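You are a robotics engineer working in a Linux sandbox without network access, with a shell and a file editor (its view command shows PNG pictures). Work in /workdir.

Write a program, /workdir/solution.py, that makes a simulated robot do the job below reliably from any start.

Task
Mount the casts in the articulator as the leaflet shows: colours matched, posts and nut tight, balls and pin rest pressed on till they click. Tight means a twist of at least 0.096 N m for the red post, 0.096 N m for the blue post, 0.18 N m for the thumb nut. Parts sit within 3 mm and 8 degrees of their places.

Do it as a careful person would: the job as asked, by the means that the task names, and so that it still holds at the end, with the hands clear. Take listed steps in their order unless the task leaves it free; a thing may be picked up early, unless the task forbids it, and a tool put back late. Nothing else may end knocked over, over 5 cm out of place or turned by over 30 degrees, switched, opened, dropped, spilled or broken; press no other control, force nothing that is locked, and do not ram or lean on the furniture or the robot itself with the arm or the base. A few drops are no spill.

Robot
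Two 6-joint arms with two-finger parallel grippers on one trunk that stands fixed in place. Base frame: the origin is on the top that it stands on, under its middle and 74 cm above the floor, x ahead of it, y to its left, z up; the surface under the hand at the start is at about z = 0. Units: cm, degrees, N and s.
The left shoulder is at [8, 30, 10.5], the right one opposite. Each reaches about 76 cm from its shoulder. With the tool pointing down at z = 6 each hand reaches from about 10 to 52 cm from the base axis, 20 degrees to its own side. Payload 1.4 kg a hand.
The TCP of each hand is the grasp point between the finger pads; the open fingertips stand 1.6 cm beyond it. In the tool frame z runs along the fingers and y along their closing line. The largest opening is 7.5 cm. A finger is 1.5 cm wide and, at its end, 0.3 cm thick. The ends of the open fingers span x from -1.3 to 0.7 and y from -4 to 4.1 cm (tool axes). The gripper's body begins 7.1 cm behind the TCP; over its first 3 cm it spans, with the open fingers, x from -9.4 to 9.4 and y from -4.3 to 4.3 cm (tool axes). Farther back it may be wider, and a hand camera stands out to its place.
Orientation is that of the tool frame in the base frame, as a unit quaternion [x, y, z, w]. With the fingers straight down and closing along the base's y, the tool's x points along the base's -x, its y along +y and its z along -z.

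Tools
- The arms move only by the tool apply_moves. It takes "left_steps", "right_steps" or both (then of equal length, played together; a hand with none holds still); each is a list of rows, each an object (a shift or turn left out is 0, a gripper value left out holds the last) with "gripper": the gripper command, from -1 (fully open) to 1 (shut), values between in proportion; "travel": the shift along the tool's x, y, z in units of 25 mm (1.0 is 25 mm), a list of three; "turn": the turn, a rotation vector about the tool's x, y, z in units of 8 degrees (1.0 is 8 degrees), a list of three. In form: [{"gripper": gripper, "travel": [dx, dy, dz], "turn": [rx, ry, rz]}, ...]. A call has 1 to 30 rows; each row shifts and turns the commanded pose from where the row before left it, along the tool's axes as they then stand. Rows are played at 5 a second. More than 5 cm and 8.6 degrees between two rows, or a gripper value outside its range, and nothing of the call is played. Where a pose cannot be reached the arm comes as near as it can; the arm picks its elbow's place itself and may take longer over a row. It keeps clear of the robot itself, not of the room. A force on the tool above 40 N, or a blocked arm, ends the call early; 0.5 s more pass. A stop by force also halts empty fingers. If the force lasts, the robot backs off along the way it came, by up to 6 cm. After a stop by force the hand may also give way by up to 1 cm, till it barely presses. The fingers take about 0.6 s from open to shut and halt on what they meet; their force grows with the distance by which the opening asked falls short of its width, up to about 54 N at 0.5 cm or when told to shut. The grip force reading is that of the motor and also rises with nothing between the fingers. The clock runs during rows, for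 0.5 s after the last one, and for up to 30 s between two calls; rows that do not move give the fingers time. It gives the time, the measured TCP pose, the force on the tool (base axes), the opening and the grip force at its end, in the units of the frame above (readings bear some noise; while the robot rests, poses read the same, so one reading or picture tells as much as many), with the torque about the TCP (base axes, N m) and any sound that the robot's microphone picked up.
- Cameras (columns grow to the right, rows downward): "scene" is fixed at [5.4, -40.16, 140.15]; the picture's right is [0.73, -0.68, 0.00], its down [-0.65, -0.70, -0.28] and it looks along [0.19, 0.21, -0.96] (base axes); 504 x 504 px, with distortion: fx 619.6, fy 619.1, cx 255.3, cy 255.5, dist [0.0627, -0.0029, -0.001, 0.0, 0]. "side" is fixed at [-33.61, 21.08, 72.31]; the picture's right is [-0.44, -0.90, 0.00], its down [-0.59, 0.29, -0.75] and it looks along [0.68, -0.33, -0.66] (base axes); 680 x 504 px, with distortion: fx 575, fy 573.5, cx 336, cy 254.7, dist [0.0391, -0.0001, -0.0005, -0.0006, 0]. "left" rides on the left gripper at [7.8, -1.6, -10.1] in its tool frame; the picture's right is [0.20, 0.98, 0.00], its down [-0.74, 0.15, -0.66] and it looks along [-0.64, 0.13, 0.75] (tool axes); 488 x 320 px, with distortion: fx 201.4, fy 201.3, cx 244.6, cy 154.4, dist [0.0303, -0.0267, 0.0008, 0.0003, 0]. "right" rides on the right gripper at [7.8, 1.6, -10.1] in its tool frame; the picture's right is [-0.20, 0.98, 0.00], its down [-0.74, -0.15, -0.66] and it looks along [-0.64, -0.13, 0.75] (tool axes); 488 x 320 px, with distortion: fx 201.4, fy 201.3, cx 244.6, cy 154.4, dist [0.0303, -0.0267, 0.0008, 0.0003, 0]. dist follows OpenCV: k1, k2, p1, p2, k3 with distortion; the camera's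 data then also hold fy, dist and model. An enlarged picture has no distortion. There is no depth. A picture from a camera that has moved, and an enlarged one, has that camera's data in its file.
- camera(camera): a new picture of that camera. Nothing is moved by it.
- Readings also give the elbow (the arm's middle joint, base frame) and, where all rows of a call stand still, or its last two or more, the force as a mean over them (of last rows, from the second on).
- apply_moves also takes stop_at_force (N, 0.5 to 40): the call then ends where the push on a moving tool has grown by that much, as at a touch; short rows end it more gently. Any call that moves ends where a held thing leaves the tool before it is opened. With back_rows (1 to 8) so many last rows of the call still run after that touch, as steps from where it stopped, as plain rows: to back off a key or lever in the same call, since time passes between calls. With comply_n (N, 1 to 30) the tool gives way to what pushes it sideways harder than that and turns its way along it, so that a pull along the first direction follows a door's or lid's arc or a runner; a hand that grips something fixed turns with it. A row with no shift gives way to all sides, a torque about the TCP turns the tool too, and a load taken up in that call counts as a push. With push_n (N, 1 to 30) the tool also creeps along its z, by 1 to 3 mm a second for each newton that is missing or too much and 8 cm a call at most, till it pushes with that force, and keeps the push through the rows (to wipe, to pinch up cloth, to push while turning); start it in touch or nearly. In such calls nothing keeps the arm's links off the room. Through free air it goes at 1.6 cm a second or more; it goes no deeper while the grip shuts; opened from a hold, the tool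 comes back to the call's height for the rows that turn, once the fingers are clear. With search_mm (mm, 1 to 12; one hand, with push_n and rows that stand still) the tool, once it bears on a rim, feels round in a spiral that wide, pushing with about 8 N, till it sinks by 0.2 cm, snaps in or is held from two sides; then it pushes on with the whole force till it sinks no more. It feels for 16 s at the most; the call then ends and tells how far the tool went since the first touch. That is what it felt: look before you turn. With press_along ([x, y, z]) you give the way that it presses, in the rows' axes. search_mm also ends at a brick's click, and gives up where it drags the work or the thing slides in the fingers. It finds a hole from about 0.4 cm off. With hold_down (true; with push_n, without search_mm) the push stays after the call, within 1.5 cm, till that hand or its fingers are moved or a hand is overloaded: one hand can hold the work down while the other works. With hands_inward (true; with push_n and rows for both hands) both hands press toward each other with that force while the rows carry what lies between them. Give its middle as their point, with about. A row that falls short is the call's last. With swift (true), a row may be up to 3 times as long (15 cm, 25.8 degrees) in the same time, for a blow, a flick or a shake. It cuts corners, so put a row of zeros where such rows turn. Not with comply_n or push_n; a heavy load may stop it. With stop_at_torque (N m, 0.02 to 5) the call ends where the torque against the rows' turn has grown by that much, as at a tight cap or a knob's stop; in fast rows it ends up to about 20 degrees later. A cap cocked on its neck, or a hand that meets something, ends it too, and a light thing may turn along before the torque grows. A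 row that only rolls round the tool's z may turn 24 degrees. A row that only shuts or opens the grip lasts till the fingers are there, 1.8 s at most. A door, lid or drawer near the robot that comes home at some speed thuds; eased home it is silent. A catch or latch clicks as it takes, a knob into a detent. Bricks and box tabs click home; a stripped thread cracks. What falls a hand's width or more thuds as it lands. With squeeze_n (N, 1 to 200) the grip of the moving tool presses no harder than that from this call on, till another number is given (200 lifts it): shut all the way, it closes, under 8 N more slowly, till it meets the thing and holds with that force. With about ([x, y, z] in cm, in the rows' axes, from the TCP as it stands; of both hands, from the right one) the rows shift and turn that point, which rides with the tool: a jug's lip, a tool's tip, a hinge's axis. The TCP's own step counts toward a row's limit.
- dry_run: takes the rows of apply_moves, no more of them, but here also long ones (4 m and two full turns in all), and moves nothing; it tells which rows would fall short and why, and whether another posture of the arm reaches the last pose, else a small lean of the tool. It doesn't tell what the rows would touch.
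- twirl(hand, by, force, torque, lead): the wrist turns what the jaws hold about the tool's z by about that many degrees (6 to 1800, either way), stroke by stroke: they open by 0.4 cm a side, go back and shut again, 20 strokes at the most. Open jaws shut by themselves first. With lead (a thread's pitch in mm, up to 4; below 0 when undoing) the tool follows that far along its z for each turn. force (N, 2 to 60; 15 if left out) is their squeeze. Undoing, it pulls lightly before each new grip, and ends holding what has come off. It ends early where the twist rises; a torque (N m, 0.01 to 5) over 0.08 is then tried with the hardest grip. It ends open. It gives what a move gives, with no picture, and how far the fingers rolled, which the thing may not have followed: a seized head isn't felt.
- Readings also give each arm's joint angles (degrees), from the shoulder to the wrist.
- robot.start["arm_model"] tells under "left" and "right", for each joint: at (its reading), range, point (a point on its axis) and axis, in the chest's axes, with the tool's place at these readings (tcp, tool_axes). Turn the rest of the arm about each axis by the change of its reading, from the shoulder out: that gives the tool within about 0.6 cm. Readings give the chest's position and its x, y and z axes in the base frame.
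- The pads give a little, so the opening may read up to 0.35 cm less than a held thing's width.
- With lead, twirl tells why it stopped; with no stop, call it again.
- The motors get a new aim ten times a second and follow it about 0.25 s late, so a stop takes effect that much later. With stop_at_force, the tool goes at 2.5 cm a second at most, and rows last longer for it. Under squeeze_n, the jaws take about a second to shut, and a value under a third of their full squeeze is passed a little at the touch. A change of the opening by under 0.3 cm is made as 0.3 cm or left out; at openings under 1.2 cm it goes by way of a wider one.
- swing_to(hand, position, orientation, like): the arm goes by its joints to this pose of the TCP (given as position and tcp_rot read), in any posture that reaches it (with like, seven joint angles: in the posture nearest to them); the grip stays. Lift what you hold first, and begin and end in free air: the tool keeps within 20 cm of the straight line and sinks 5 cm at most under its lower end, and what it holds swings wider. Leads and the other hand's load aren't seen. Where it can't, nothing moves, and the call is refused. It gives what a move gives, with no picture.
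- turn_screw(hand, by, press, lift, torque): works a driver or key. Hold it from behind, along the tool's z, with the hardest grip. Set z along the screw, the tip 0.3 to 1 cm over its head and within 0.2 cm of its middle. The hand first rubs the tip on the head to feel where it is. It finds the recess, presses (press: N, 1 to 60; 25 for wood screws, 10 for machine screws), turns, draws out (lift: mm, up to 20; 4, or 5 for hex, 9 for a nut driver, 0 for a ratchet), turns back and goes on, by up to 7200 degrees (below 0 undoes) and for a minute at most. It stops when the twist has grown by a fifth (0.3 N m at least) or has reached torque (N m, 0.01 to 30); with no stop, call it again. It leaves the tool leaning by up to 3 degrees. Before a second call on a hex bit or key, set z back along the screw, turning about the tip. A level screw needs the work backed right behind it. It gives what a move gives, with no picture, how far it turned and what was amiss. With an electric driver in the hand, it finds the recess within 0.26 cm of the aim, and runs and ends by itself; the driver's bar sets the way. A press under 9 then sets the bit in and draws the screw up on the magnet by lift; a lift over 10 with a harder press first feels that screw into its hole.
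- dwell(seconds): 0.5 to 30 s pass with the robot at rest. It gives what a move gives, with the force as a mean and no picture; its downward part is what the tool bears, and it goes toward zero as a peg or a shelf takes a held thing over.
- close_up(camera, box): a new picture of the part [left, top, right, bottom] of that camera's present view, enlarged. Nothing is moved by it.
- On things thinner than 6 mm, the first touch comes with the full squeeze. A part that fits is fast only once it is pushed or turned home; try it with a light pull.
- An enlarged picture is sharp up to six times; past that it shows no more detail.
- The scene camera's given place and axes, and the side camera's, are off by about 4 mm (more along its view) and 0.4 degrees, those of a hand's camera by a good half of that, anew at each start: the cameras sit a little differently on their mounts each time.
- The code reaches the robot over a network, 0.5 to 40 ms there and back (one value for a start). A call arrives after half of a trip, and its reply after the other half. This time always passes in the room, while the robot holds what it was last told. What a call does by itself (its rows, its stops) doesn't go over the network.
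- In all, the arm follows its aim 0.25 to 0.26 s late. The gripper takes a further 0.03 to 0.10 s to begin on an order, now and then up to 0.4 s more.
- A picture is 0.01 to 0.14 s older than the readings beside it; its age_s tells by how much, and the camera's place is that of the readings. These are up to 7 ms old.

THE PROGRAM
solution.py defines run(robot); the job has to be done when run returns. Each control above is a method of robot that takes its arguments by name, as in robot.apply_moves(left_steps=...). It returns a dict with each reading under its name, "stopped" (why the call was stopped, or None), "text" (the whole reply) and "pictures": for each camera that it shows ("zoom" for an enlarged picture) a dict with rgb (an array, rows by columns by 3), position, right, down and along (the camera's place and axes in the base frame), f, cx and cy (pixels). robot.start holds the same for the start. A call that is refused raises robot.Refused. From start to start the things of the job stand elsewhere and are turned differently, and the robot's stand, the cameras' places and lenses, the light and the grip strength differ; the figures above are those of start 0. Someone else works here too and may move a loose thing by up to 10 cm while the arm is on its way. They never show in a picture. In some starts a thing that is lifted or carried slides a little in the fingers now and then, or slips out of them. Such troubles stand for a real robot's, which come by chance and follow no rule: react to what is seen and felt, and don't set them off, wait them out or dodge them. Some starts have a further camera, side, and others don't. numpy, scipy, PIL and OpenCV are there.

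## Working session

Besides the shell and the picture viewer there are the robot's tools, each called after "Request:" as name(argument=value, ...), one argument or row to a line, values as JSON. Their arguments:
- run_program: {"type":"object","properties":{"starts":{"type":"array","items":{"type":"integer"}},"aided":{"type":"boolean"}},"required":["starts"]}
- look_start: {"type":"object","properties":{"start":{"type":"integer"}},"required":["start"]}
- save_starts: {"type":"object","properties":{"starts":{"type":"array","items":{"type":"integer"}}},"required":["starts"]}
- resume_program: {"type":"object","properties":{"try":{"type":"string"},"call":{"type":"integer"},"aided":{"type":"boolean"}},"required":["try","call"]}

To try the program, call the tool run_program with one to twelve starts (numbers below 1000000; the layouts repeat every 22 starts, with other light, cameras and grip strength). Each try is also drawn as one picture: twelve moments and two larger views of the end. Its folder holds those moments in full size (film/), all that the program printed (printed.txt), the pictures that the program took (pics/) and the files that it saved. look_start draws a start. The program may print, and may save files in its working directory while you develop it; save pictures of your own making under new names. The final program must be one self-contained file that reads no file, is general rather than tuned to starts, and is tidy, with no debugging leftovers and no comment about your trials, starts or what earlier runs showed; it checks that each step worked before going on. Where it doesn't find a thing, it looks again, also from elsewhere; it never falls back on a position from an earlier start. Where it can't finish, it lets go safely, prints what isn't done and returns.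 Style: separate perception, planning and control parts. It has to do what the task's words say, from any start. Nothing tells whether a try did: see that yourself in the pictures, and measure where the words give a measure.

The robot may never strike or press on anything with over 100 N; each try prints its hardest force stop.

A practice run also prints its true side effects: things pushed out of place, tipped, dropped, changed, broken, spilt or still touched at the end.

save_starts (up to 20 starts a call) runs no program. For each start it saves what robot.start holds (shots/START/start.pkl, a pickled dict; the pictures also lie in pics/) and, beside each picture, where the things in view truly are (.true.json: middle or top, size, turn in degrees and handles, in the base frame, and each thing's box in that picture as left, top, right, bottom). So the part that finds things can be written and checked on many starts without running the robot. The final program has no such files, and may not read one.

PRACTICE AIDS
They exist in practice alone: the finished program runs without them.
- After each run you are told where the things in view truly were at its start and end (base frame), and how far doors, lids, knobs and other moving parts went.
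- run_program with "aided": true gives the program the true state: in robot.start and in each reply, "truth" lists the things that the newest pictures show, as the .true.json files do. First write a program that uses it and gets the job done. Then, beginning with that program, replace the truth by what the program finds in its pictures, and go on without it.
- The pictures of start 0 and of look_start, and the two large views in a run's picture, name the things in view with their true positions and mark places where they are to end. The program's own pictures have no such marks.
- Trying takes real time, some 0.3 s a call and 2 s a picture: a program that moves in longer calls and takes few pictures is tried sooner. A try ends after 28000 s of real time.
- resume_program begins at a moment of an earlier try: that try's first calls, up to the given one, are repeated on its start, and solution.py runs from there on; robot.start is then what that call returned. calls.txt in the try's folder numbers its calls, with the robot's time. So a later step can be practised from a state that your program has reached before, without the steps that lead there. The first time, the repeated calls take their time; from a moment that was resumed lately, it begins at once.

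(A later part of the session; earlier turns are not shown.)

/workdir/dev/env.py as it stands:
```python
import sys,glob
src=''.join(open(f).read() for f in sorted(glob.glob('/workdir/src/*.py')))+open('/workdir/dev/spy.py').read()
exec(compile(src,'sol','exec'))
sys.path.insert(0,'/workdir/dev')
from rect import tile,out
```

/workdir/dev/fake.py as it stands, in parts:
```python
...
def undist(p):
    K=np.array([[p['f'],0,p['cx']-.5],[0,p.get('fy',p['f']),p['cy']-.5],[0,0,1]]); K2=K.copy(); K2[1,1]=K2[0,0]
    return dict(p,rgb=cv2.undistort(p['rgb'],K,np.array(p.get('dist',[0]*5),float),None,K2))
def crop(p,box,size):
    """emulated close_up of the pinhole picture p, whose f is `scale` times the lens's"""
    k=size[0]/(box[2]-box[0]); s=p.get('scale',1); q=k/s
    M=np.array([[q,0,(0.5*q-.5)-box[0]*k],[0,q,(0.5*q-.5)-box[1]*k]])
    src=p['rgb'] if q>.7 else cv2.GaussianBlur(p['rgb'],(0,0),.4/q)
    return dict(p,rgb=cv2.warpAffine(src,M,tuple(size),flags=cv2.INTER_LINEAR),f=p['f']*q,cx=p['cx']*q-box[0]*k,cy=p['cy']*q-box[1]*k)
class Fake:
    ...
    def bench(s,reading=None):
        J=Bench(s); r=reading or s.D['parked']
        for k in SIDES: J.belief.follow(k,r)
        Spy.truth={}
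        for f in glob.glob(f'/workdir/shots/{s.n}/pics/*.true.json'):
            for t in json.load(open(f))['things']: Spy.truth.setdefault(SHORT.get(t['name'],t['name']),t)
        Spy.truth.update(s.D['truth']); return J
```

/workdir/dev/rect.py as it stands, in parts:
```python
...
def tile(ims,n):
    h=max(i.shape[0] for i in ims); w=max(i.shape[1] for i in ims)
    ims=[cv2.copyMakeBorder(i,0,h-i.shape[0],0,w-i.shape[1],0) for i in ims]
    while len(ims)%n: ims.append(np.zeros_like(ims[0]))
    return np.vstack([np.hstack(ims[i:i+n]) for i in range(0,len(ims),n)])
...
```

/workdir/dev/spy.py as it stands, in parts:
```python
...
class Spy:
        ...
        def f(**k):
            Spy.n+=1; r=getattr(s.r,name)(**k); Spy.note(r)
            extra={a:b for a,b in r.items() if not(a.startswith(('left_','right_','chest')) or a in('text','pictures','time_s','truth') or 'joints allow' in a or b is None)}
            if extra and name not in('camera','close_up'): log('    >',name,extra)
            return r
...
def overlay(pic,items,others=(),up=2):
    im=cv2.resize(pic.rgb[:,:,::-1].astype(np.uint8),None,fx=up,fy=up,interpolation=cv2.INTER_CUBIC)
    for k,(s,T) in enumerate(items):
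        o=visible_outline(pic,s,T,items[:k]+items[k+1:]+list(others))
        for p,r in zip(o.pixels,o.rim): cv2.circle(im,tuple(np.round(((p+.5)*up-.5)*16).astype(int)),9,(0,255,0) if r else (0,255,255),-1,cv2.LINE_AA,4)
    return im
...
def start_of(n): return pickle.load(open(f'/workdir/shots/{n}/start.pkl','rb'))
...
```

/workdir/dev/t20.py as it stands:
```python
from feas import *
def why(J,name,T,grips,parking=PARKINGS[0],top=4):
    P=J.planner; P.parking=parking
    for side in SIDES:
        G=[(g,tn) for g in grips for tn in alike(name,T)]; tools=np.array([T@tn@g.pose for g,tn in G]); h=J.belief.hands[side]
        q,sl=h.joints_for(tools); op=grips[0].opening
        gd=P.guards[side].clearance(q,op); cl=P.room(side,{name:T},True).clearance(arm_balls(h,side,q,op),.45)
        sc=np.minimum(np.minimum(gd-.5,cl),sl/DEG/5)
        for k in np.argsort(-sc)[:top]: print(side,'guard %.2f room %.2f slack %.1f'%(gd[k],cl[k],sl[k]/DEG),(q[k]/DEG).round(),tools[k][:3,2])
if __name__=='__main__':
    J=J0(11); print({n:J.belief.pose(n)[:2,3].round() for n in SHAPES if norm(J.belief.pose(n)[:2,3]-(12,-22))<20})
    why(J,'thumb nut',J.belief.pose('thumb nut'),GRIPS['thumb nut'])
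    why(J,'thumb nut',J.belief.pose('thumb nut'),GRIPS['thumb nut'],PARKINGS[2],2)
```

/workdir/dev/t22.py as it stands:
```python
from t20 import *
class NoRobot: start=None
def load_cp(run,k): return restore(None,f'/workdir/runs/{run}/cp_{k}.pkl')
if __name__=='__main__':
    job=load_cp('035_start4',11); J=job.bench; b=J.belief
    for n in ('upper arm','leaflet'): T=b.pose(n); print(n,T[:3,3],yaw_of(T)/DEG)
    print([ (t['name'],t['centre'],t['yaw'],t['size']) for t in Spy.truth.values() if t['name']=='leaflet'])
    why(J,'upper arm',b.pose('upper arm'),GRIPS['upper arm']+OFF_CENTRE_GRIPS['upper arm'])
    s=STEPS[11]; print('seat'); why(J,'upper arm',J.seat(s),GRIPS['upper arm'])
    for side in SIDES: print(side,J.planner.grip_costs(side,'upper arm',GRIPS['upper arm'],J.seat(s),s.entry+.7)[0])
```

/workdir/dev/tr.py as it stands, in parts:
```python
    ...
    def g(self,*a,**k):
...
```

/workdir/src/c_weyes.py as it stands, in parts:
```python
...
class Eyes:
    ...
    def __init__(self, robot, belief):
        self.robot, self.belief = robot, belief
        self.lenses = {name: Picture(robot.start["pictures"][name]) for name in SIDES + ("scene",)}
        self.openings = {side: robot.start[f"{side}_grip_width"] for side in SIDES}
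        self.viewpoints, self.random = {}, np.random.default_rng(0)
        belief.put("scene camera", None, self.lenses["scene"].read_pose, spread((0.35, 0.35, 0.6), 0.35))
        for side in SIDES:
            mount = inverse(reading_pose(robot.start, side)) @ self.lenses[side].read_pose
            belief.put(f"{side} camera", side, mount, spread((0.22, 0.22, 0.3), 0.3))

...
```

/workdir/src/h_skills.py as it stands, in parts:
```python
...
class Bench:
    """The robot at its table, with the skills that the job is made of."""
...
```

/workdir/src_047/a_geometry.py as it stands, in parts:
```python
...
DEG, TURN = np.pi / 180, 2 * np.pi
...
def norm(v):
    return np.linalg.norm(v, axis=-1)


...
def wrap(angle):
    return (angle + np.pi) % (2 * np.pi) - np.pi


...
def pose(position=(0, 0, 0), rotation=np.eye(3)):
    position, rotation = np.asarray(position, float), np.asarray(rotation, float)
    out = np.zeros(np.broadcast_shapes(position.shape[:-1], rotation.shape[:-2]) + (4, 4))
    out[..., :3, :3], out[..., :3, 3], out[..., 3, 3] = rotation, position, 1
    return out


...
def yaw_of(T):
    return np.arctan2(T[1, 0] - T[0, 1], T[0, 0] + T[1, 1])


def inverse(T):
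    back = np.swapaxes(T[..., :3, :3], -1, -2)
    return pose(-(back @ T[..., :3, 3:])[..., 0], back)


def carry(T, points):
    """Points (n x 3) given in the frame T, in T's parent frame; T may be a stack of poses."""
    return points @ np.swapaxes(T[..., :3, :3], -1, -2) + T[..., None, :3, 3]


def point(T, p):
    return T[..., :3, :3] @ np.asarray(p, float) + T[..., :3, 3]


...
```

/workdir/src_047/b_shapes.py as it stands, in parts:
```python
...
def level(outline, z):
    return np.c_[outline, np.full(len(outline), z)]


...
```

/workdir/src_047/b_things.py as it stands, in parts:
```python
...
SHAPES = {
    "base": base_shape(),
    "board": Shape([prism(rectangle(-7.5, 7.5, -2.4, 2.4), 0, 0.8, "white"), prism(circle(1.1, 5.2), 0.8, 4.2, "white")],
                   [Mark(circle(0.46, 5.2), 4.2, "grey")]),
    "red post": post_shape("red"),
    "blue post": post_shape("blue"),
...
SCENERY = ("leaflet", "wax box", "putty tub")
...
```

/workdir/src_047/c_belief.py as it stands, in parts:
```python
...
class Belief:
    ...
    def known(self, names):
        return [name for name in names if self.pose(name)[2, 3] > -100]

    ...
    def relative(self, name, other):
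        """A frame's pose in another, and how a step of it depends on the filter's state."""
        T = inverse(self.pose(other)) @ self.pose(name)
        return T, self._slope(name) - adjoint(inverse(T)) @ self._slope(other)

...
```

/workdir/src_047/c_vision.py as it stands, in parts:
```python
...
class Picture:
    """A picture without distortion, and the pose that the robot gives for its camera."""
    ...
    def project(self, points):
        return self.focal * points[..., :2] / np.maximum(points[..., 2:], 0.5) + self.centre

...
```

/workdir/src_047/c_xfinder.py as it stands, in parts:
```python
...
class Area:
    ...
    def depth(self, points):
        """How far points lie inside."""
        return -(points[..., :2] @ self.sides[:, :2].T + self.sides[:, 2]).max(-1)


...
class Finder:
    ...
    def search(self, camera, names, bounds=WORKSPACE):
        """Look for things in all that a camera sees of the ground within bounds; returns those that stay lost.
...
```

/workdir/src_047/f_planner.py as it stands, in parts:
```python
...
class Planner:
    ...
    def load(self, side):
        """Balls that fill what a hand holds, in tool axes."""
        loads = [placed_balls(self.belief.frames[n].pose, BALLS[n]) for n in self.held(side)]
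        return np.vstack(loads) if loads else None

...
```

View /workdir/pics/m1.png

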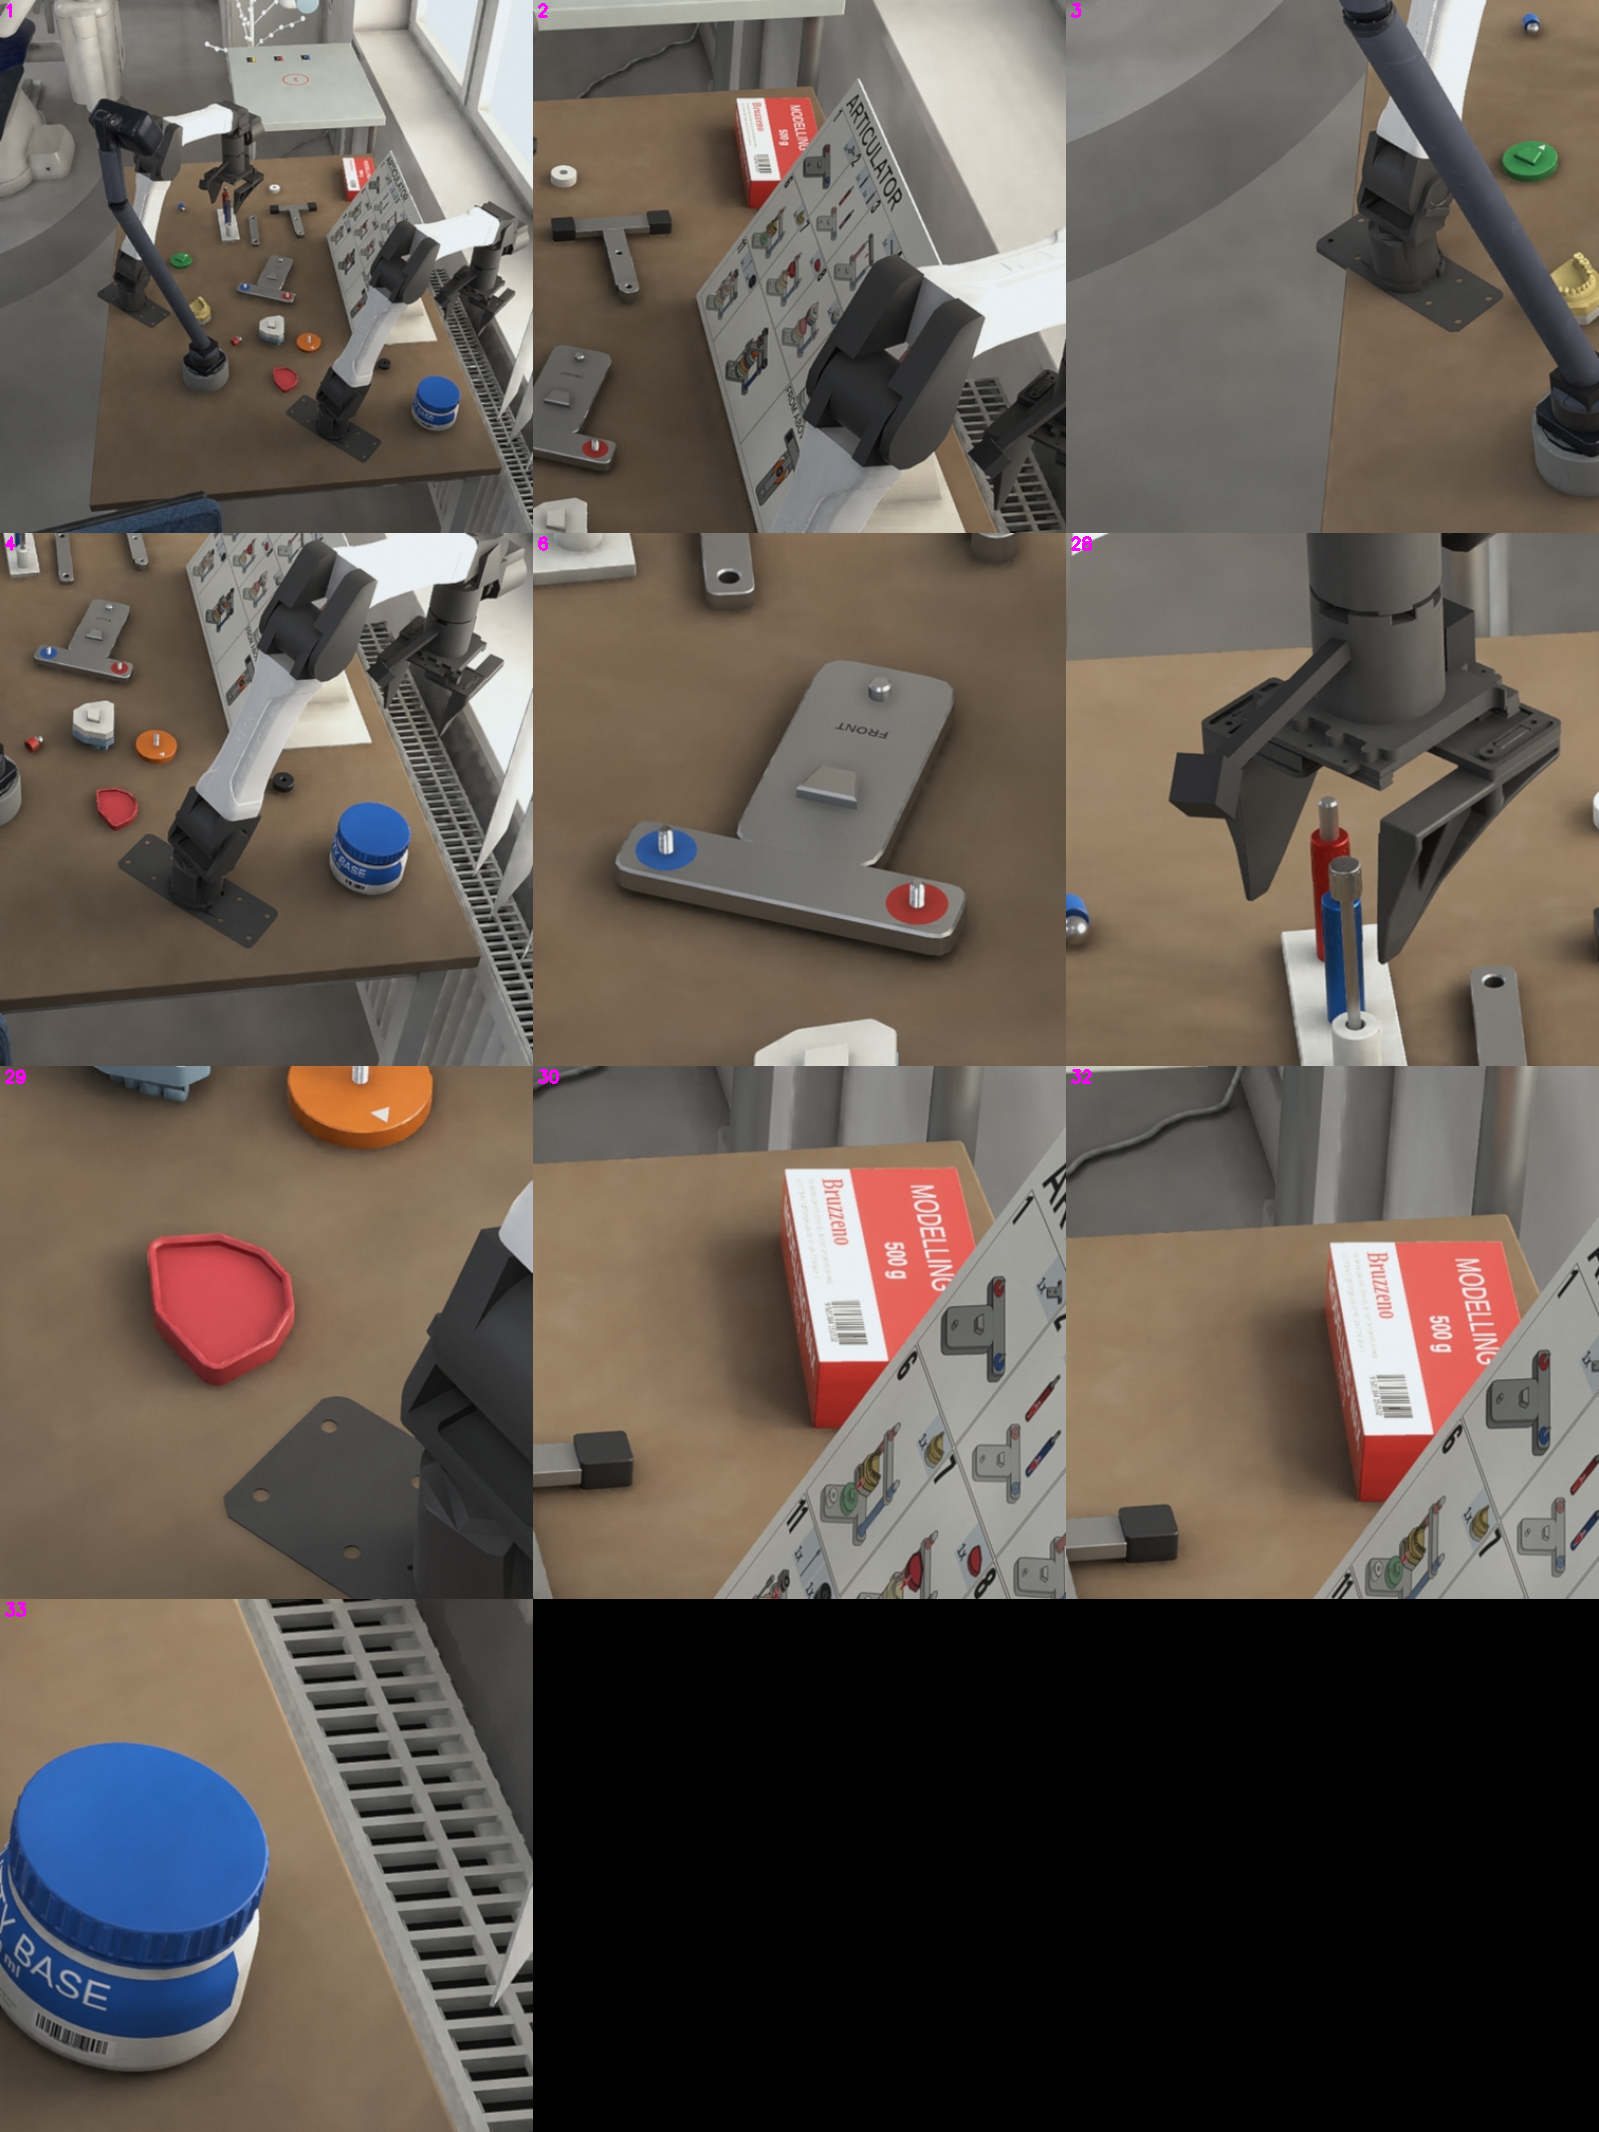

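```bash
cd /workdir; cat dev/fake.py | cut -c1-240; cat dev/t13.py | cut -c1-240; ls shots | tr '\n' ' '; cat dev/trf.py | cut -c1-240
```

```text
from env import *
FAKES=[0,1,4,5,12,15,20]
def undist(p):
    K=np.array([[p['f'],0,p['cx']-.5],[0,p.get('fy',p['f']),p['cy']-.5],[0,0,1]]); K2=K.copy(); K2[1,1]=K2[0,0]
    return dict(p,rgb=cv2.undistort(p['rgb'],K,np.array(p.get('dist',[0]*5),float),None,K2))
def crop(p,box,size):
    """emulated close_up of the pinhole picture p, whose f is `scale` times the lens's"""
    k=size[0]/(box[2]-box[0]); s=p.get('scale',1); q=k/s
    M=np.array([[q,0,(0.5*q-.5)-box[0]*k],[0,q,(0.5*q-.5)-box[1]*k]])
    src=p['rgb'] if q>.7 else cv2.GaussianBlur(p['rgb'],(0,0),.4/q)
    return dict(p,rgb=cv2.warpAffine(src,M,tuple(size),flags=cv2.INTER_LINEAR),f=p['f']*q,cx=p['cx']*q-box[0]*k,cy=p['cy']*q-box[1]*k)
class Fake:
    def __init__(s,n):
        d=os.path.dirname(sorted(glob.glob(f'/workdir/runs/*_start{n}/data.pkl'))[-1]); s.D=D=pickle.load(open(d+'/data.pkl','rb')); s.start=D['start']; s.n=n; s.shots=0
        o=D['over']; cache=d+'/even.npy'
        if os.path.exists(cache):
            D.pop('tiles'); s.views={'scene':dict(o,rgb=np.load(cache),f=o['f']*6,cx=o['cx']*6,cy=o['cy']*6,scale=6)}; return
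        big=np.zeros((3024,3024,3),np.uint8); f=o['f']*6; cx,cy=o['cx']*6,o['cy']*6
        for t in D.pop('tiles').values():
            k=f/t['f']; M=np.array([[k,0,cx-.5-k*(t['cx']-.5)],[0,k,cy-.5-k*(t['cy']-.5)]])
            assert np.allclose(t['along'],o['along'],atol=2e-3)
            x0,y0=max(int(M[0,2])-6,0),max(int(M[1,2])-6,0); M[:,2]-=(x0,y0); v=big[y0:y0+530,x0:x0+530]
            w=cv2.warpAffine(t['rgb'],M,v.shape[1::-1],borderMode=cv2.BORDER_REPLICATE); m=cv2.warpAffine(np.ones((504,504),np.uint8),M,v.shape[1::-1],flags=cv2.INTER_NEAREST)>0
            ref=cv2.warpAffine(o['rgb'],np.array([[6,0,2.5-x0],[0,6,2.5-y0]],float),v.shape[1::-1],borderMode=cv2.BORDER_REPLICATE)
            g=np.median((ref[m].astype(np.float32)+2)/(w[m]+2.),0); w=(w*g).clip(0,255).astype(np.uint8)
            m|=v.sum(2)==0; v[m]=w[m]
        m=big.sum(2)==0; big[m]=cv2.resize(o['rgb'],(3024,3024))[m]
        s.views={'scene':dict(o,rgb=big,f=f,cx=cx,cy=cy,scale=6)}; np.save(cache,big)
    def close_up(s,camera,box):
        s.shots+=1
        if camera=='scene' and box[2]-box[0]>503: return {'pictures':{'zoom':s.D['over']}}
        return {'pictures':{'zoom':crop(s.views[camera],box,s.start['pictures'][camera]['rgb'].shape[1::-1])}}
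    def bench(s,reading=None):
        J=Bench(s); r=reading or s.D['parked']
        for k in SIDES: J.belief.follow(k,r)
        Spy.truth={}
        for f in glob.glob(f'/workdir/shots/{s.n}/pics/*.true.json'):
            for t in json.load(open(f))['things']: Spy.truth.setdefault(SHORT.get(t['name'],t['name']),t)
        Spy.truth.update(s.D['truth']); return J
from fake import *
A=[]
_fit=Eyes.fit
def fit(s,pic,cam,names):
    f=_fit(s,pic,cam,names); fr=sys._getframe(1).f_locals; n=names[0]; row=fr['row']; tr=Spy.truth.get(n)
    T=s.belief.pose(cam+' camera')@f[n].pose; y=np.arctan2(T[1,2],T[0,2]) if lies(T) and n!='leaflet' else yaw_of(T)
    ok='?' if tr is None or n=='leaflet' else 'F' if norm(row[1:3]-tr['centre'][:2])>3 else 'T' if (abs(wrap((y-tr['yaw']*DEG)*(1+(n=='beam'))))<.3 and lies(T)==(tr['tilt']>45)) or (n in ROUND_PARTS and tr['tilt']<45) else 'y'
    A.append((n,ok,row[0],np.average([f[k].match for k in names],weights=[f[k].length+1e-6 for k in names]),fr['own'],L)); return f
Eyes.fit=fit
for L in [int(a) for a in sys.argv[1:]] or FAKES:
    r=Fake(L); J=r.bench(); t=time.process_time()
    names=[n for n in SHAPES if n not in IN_BOARD]
    lost=J.finder.search('scene',names); row=[]
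    for n in J.belief.known(SHAPES):
        if n not in Spy.truth or n=='leaflet': continue
        T=J.belief.pose(n); tr=Spy.truth[n]; d=point(T,SHAPES[n].centre)[:2]-tr['centre'][:2]
        if n=='base': d0=d
        dy=wrap((np.arctan2(T[1,2],T[0,2]) if lies(T) else yaw_of(T))-tr['yaw']*DEG)/DEG
        if n in ROUND_PARTS and not lies(T): dy=0
        if n=='beam': dy=(dy+90)%180-90
        if norm(d-d0)>.6 or abs(dy)>5: row.append(n+' %.1f,%.1f,%.0f'%(*d,dy))
    print(L,'lost',[(n,np.round(Spy.truth[n]['centre'][:2]).tolist() if n in Spy.truth else None) for n in lost],'%.0fs %d shots'%(time.process_time()-t,r.shots),'cam',step_of(inverse(J.eyes.lenses['scene'].read_pose)@J.belief.pose('scene c
for n in SHAPES:
    rows=sorted([a for a in A if a[0]==n],key=lambda a:(a[1],-a[2]-a[3]))
    if rows: print('%12s'%n,' '.join(f'{a[1]}{a[2]*100:.0f}/{a[3]*100:.0f}/{a[4]*100:.0f}' for k,a in enumerate(rows) if a[1] in 'T?' or sum(b[1]==a[1] for b in rows[:k])<4))
0 1 10 100 101 102 103 104 105 106 107 108 109 11 110 111 112 113 114 115 116 117 118 119 12 120 121 122 123 124 125 126 127 128 129 13 130 131 132 133 134 135 136 137 139 14 140 141 142 143 144 145 146 147 148 149 15 150 151 152 153 154 155 156 157 158 159 16 17 18 19 2 20 21 22 23 29 3 4 5 50 51 8 9 def _tpos(name):
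    t=Spy.truth.get(name); return None if t is None else np.array(t['centre'][:2])
_search=Finder.search; _confirm=Finder.confirm; _efit=Eyes.fit; NOTE=[]
def efit(s,pic,cam,names):
    f=_efit(s,pic,cam,names); fr=sys._getframe(1)
    if fr.f_code.co_name=='confirm': NOTE.append('row %.2f m%.2f l%.0f'%(fr.f_locals['row'][0],f[names[0]].match,f[names[0]].length))
    return f
Eyes.fit=efit
_sus=View.suspects
def sus(s,probes,spots,yaws):
    r=_sus(s,probes,spots,yaws); fr=sys._getframe(1)
    if fr.f_code.co_name=='confirm': NOTE.append('best %.2f'%(r[0,0] if len(r) else 0)+(str(s.by_colour(probes,r[0])) if len(r) else ''))
    elif fr.f_code.co_name=='seek' and len(fr.f_back.f_locals['names'])<4:
        p=_tpos(fr.f_locals['name'])
        if p is not None:
            g=grid_of([p-1.5,p+1.5],.3); sc=max(s.score(probes,g,y).max() for y in yaws)
            log('      at truth',fr.f_locals['name'],'shows %.2f score %.2f'%(s.shows(level(p[None],0)+probes.points).mean(),sc),'top',r[0] if len(r) else None)
    return r
View.suspects=sus
def confirm(s,camera,name,stance,row,table):
    NOTE.clear(); r=_confirm(s,camera,name,stance,row,table); p=_tpos(name); d=-1 if p is None else norm(row[1:3]-p)
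    if r!=(d<3) and d>=0 or os.environ.get('ALL'): log('      confirm',camera,name,'%s off %.1f score %.2f'%('FALSE' if r else 'MISSED',d,row[0]),NOTE)
    return r
Finder.confirm=confirm
```

```bash
cd /workdir/dev && cat > t74.py <<'E'
from t22 import *
import glob
S=pickle.load(open('scenery.pkl','rb'))
for L in range(22):
    T=S[L].get('leaflet'); print(L,None if T is None else (T[:3,3].round(1),round(yaw_of(T)/DEG),round(np.arccos(T[2,2])/DEG)),{n:S[L][n][:2,3].round() for n in('wax box','putty tub') if n in S[L]})
for run in sorted(glob.glob('/workdir/runs/04[057]_*')):
    ks=sorted(int(f.split('_')[-1][:-4]) for f in glob.glob(run+'/cp_*.pkl')); L=int(run.split('start')[-1])%22; out=[]
    if not ks: continue
    for k in (ks[0],ks[-1]):
        try: job=load_cp(run.split('/')[-1],k)
        except Exception as e: out.append('?'); continue
        b=job.belief
        for n in SCENERY:
            if not b.known([n]): out.append(n+' lost')
            elif n in S[L] and norm(point(b.pose(n),SHAPES[n].centre)-point(S[L][n],SHAPES[n].centre))>2.5: out.append(f'{n} at {point(b.pose(n),SHAPES[n].centre)}')
        t=Spy.truth.get('leaflet')
        if t and 'leaflet' in S[L]: out.append('true d%.1f'%norm(np.array(t['centre'][:2])-point(S[L]['leaflet'],SHAPES['leaflet'].centre)[:2]))
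        out.append('|')
    print(run[-12:],L,*out)
E
python3 t74.py
```

```text
0 (array([51.8, -6.8,  0.7]), -51, 61) {'wax box': array([26., 43.]), 'putty tub': array([ 88., -20.])}
1 (array([ 49.3, -10.7,   0. ]), -92, 59) {'putty tub': array([ 63., -51.])}
2 (array([39.6, -3.1,  0.5]), -133, 61) {}
3 (array([42.3, -4.6, -0.2]), -133, 61) {'wax box': array([90., 21.]), 'putty tub': array([ 26., -40.])}
4 (array([41.4, -0.2,  0.7]), -129, 60) {'wax box': array([86., 24.]), 'putty tub': array([ 22., -37.])}
5 (array([42.6, -5.6,  0.3]), -139, 60) {'wax box': array([82., 14.])}
6 (array([39.5, -2.5,  0.4]), -136, 59) {'wax box': array([86., 24.]), 'putty tub': array([ 22., -37.])}
7 (array([47.1,  2.8,  0. ]), -43, 61) {'putty tub': array([ 87., -21.])}
8 (array([43.4, -5.7, -0.3]), -135, 61) {'wax box': array([86., 17.]), 'putty tub': array([ 22., -44.])}
9 (array([40.9, -0.2, -0. ]), -136, 61) {'wax box': array([87., 24.])}
10 (array([ 40.4, -11.1,   0.3]), -131, 61) {'wax box': array([87., 15.])}
11 (array([47.5,  4.6, -0. ]), -135, 61) {'wax box': array([86., 23.]), 'putty tub': array([ 22., -38.])}
12 (array([48.3, -0.2, -0.1]), -90, 59) {'wax box': array([64., 48.]), 'putty tub': array([ 62., -40.])}
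13 (array([51.3,  7.9, -0.5]), -90, 60) {'wax box': array([64., 57.]), 'putty tub': array([ 62., -31.])}
14 (array([46.2, -3.5, -0.1]), -135, 61) {'wax box': array([86., 16.]), 'putty tub': array([ 22., -45.])}
15 (array([45.2,  1.4,  0. ]), -136, 61) {'wax box': array([86., 23.]), 'putty tub': array([ 22., -38.])}
16 (array([ 47.9, -11.7,  -0. ]), -92, 59) {'putty tub': array([ 62., -50.])}
17 (array([48.2,  4.8,  0.6]), -84, 60) {'wax box': array([65., 57.]), 'putty tub': array([ 62., -31.])}
18 (array([50.3,  0.2, -0.7]), -44, 60) {}
19 (array([49. ,  3.5,  1.1]), -87, 61) {'wax box': array([63., 48.]), 'putty tub': array([ 61., -40.])}
20 (array([46.4, -3.6, -0.1]), -136, 61) {'wax box': array([85., 17.]), 'putty tub': array([ 22., -44.])}
21 (array([42. , -8. , -0.1]), -133, 61) {'wax box': array([86., 16.]), 'putty tub': array([ 22., -45.])}
s/040_start0 0 | |
/040_start11 11 | true d1.7 |
/040_start13 13 | true d1.5 |
/040_start14 14 | |
/040_start17 17 | true d2.0 |
/040_start18 18 wax box lost putty tub lost | wax box lost putty tub lost |
/040_start20 20 | true d2.6 |
/040_start21 21 | true d1.9 |
/040_start25 3 | true d2.4 |
/040_start27 5 putty tub lost | putty tub lost true d2.4 |
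045_start176 0 wax box lost putty tub lost | wax box lost putty tub lost |
045_start177 1 wax box lost true d1.1 | wax box lost true d1.1 |
045_start179 3 | true d2.4 |
045_start180 4 wax box lost putty tub lost | wax box lost putty tub lost |
045_start181 5 putty tub lost | putty tub lost true d2.4 |
045_start187 11 | true d1.7 |
045_start190 14 wax box lost | wax box lost true d1.5 |
045_start194 18 wax box lost putty tub lost | wax box lost putty tub lost |
047_start176 0 wax box lost putty tub lost | wax box lost putty tub lost |
047_start177 1 wax box lost true d1.1 | wax box lost true d1.1 |
047_start179 3 | leaflet at [ 47.41 -11.81  11.52] true d2.4 |
047_start180 4 wax box lost putty tub lost | leaflet at [46.99 -6.39 11.64] wax box lost putty tub lost true d2.4 |
047_start184 8 leaflet at [ -8.58 -47.14  12.84] wax box lost true d12.8 | leaflet at [ -8.44 -47.2   12.84] wax box lost true d25.1 |
047_start185 9 | true d2.1 |
047_start186 10 putty tub lost true d1.5 | putty tub lost true d1.5 |
047_start187 11 | true d1.7 |
047_start188 12 putty tub lost | putty tub lost true d2.3 |
047_start189 13 leaflet at [57.55 -0.53 14.27] | leaflet at [56.89  0.66 14.26] true d1.7 |
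047_start196 20 | true d2.6 |
```

```bash
cd /workdir/dev && cat env.py | head -20; cat > t75.py <<'E'
from fake import *
S=pickle.load(open('scenery.pkl','rb'))
class Raw:
    def __init__(s,n): s.start=start_of(n); s.p=undist(s.start['pictures']['scene'])
    def close_up(s,camera,box): return {'pictures':{'zoom':crop(s.p,box,s.p['rgb'].shape[1::-1])}}
def true_leaflet(n):
    for f in glob.glob(f'/workdir/shots/{n}/pics/*.true.json'):
        for t in json.load(open(f))['things']:
            if t['name']=='leaflet': return t
if __name__=='__main__':
  ns=sorted(int(x) for x in os.listdir('/workdir/shots')); ns=ns[int(sys.argv[1])::int(sys.argv[2])]
  for n in ns:
    r=Raw(n); J=Bench(r); t=time.process_time(); lost=J.finder.search('scene',['leaflet']); L=n%22; R=S[L]['leaflet']; c=point(R,SHAPES['leaflet'].centre)
    T=J.belief.pose('leaflet'); d=(inverse(R)@T)[:3,3]
    print(n,'L',L,'depth %.0f %.0f'%(J.finder.table.depth(R[:3,3]),J.finder.table.depth(c)),'LOST' if lost else ('BAD ' if norm(d)>4 else 'ok  ')+f'{d} {wrap(yaw_of(T)-yaw_of(R))/DEG:.0f} tilt {np.arccos(T[2,2])/DEG:.0f}','%.1fs'%(time.process_time()-t),flush=True)
E
(python3 t75.py 0 2 > /tmp/a.txt 2>&1 & python3 t75.py 1 2 > /tmp/b.txt 2>&1; wait); cat /tmp/a.txt /tmp/b.txt | sort -k3,3n | cut -c1-100 | awk '{print}' | grep -v " ok " ; cat /tmp/a.txt /tmp/b.txt | awk '{print $5,$6}' | sort -n | uniq | head -8; cat /tmp/a.txt /tmp/b.txt | wc -l
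```

```text
import sys,glob
src=''.join(open(f).read() for f in sorted(glob.glob('/workdir/src/*.py')))+open('/workdir/dev/spy.py').read()
exec(compile(src,'sol','exec'))
sys.path.insert(0,'/workdir/dev')
from rect import tile,out
111 L 1 depth 10 3 LOST 6.0s
133 L 1 depth 17 9 LOST 7.2s
155 L 1 depth 23 15 LOST 7.1s
23 L 1 depth 10 3 LOST 6.1s
12 L 12 depth 15 7 LOST 5.9s
101 L 13 depth 21 13 LOST 8.9s
123 L 13 depth 20 13 LOST 5.7s
13 L 13 depth 19 11 LOST 7.3s
104 L 16 depth 10 3 LOST 4.5s
127 L 17 depth 22 15 LOST 4.6s
128 L 18 depth 16 8 LOST 5.4s
19 L 19 depth 21 13 LOST 6.6s
9 2
10 2
10 3
12 5
13 5
13 6
15 7
16 8
84
```

```bash
cd /workdir/dev && cat > t76.py <<'E'
from t75 import *
from t22 import load_cp
job=load_cp('047_start184',0); F=job.bench.finder; T=job.belief.pose('leaflet'); print(F.table.depth(T[:3,3]),F.table.depth(point(T,SHAPES['leaflet'].centre)))
ims=[]
for n in (14,23):
    r=Fake(n); J=r.bench(); print(J.finder.search('scene',['leaflet'])); T=J.belief.relative('leaflet','scene camera')[0]
    p=Picture(r.views['scene']); g=np.stack(np.meshgrid(np.arange(-23,23,.06),np.arange(32,-2,-.06)),-1); px=p.project(carry(T,level(g.reshape(-1,2),0))).reshape(g.shape).astype(np.float32)
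    im=cv2.remap(p.rgb,px,None,cv2.INTER_LINEAR)[:,:,::-1].astype(np.uint8).copy()
    for x in range(-20,21,5): cv2.putText(im,str(x),(int((x+23)/.06),12),0,.4,(255,0,255)); cv2.line(im,(int((x+23)/.06),14),(int((x+23)/.06),30),(255,0,255))
    for y in range(0,31,5): cv2.putText(im,str(y),(0,int((32-y)/.06)),0,.4,(255,0,255)); cv2.line(im,(16,int((32-y)/.06)),(32,int((32-y)/.06)),(255,0,255))
    ims.append(im)
out(tile(ims,2))
E
python3 t76.py; sed -n 95,198p ../src/b_shapes.py
```

```text
-0.19568110202454037 -8.288818162236645
[]
[]
    """A flat mark or the mouth of a hole, on a face that looks up (1) or down (-1)."""
    outline: np.ndarray
    z: float
    colour: str
    facing: int = 1

    def covers(self, points):
        along, towards = np.roll(self.outline, -1, 0) - self.outline, points[:, None, :2] - self.outline
        left = along[:, 0] * towards[..., 1] - along[:, 1] * towards[..., 0]
        return (left > 0).all(1) & (np.abs(points[:, 2] - self.z) < 0.1)


def along_edges(a, b):
    """Evenly spaced points on edges: their edge, place, direction and share of its length."""
    counts = np.maximum(np.round(norm(b - a) / EDGE_SPACING), 1).astype(int)
    edge = np.repeat(np.arange(len(a)), counts)
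    fraction = (np.concatenate([np.arange(n) for n in counts]) + 0.5) / counts[edge]
    return edge, a[edge] + fraction[:, None] * (b - a)[edge], unit(b - a)[edge], (norm(b - a) / counts)[edge]


class Shape:
    """What a thing looks like: convex solids, flat marks and at most one ball (centre, radius)."""

    def __init__(self, solids, marks=(), ball=None):
        self.solids, self.marks, self.ball = list(solids), list(marks), ball
        rows = [self._solid_edges(s) for s in self.solids if s.drawn] + [self._mark_edges(m) for m in self.marks]
        self.points, self.tangents, self.first, self.second, self.lengths, self.sharp, self.hollow = (
            np.concatenate(column) for column in zip(*rows))
        if ball:
            centre, radius = ball
            rings = [level(circle(radius * np.cos(a)), centre[2] + radius * np.sin(a)) for a in np.linspace(-1.3, 1.3, 7)]
            self.solids.append(Solid(np.array(rings), "grey", drawn=False))
        self.corners = np.vstack([s.corners for s in self.solids])
        self.centre = (self.corners.min(0) + self.corners.max(0)) / 2
        self.radius = norm(self.corners - self.centre).max()

    def _solid_edges(self, solid):
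        a, b, first, second = solid.edges()
        edge, points, tangents, lengths = along_edges(a, b)
        first, second = first[edge], second[edge]
        cosine = (first * second).sum(1, keepdims=True)
        others = [s for s in self.solids if s.drawn and s is not solid]

        def buried(offset, solids=others):
            return np.any([s.contains(points + 0.015 * offset) for s in solids] + [np.zeros(len(points), bool)], 0)

        def seamless(face, other):
            beyond = 2 * unit(other - cosine * face)
            return buried(beyond - face, [s for s in others if s.colour == solid.colour]) & ~buried(beyond + face)

        off_first, off_second = buried(first - second / 2), buried(second - first / 2)
        hollow = buried(first + second)
        keep = np.where(hollow, off_first ^ off_second, ~(off_first | off_second))
        keep &= ~(seamless(first, second) | seamless(second, first))
        first, second = (np.where((hollow & off)[:, None], -n, n) for off, n in ((off_first, first), (off_second, second)))
        return [v[keep] for v in (points, tangents, first, second, lengths, cosine[:, 0] < np.cos(33 * DEG), hollow)]

    @staticmethod
    def _mark_edges(mark):
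        ring = level(mark.outline, mark.z)
        _, points, tangents, lengths = along_edges(ring, np.roll(ring, -1, 0))
        normals, yes = np.tile(mark.facing * Z, (len(points), 1)), np.ones(len(points), bool)
        return points, tangents, normals, normals, lengths, yes, ~yes

    def outline(self, eye):
        """The edge points that face an eye: place, direction, length, a way off the surface, rim or not."""
        sight = unit(eye - self.points)
        a, b = (sight * self.first).sum(1), (sight * self.second).sum(1)
        rim = ((a > 0) != (b > 0)) & ~self.hollow
        use = rim | (self.sharp & (np.minimum(a, b) > 0.08))
        rows = [self.points[use], self.tangents[use], self.lengths[use], unit(self.first + self.second)[use], rim[use]]
        if self.ball:
            centre, radius = self.ball
            back = radius ** 2 / norm(eye - centre)
            frame = turn_onto(Z, unit(eye - centre))
            ring = level(circle(np.sqrt(radius ** 2 - back ** 2)), back) @ frame.T
            extra = [centre + ring, unit(np.cross(frame[:, 2], ring)), np.full(ROUND, 2 * np.pi * radius / ROUND),
                     unit(ring), np.ones(ROUND, bool)]
            rows = [np.concatenate(pair) for pair in zip(rows, extra)]
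        return rows

    def colours_seen(self, eye, points):
        """For rays from the eye to points: at which share of their way they meet the shape, and its colour there."""
        entries = np.array([solid.entry(eye, points) for solid in self.solids])
        shares, colours = entries.min(0), np.array([s.colour for s in self.solids], object)[entries.argmin(0)]
        for mark in self.marks:
            colours[mark.covers(eye + shares.clip(0, 1)[:, None] * (points - eye))] = mark.colour
        return shares, colours


class Blob:
    """Balls (x, y, z, radius) that only hide what is behind them."""

    def __init__(self, balls):
        self.balls, self.solids = balls, [self]
        self.centre = balls[:, :3].mean(0)
        self.radius = (norm(balls[:, :3] - self.centre) + balls[:, 3]).max()

    def blocks(self, eye, points):
        rays, centres = points - eye, self.balls[:, :3] - eye
        nearest = (rays @ centres.T / (rays ** 2).sum(1, keepdims=True)).clip(0, 1)
        return (norm(nearest[..., None] * rays[:, None] - centres) < self.balls[:, 3]).any(1)
```

View /workdir/pics/m1.png

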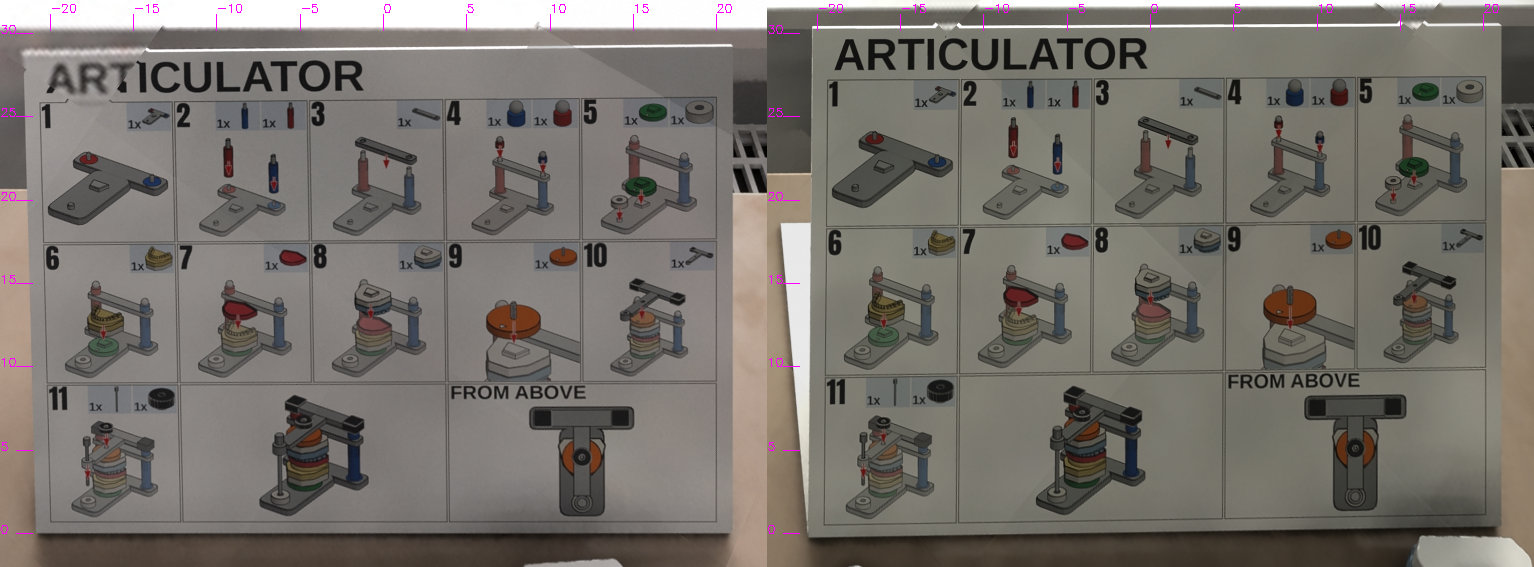

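```bash
cd /workdir/dev && ls ../runs/047_start189/pics | head -12; cat > t77.py <<'E'
from t75 import *
from t22 import load_cp
def rec(run,k):
    f=glob.glob(f'/workdir/runs/{run}/pics/{k:03d}_zoom.png')[0]; j=json.load(open(f[:-3]+'json')); j['rgb']=cv2.imread(f)[:,:,::-1]; return j
if __name__=='__main__':
    ims=[]
    for run in sys.argv[1:]:
        job=load_cp(run,0); b=job.belief
        for k in (1,2,3):
            p=Picture(rec(run,k)); ims.append(overlay(p,[(SHAPES['leaflet'],b.relative('leaflet','scene camera')[0])],up=1))
    out(tile(ims,3))
E
python3 t77.py 047_start189 047_start179
```

```text
000_left.json
000_left.png
000_right.json
000_right.png
000_scene.json
000_scene.png
000_side.json
000_side.png
001_zoom.json
001_zoom.png
002_zoom.json
002_zoom.png
```

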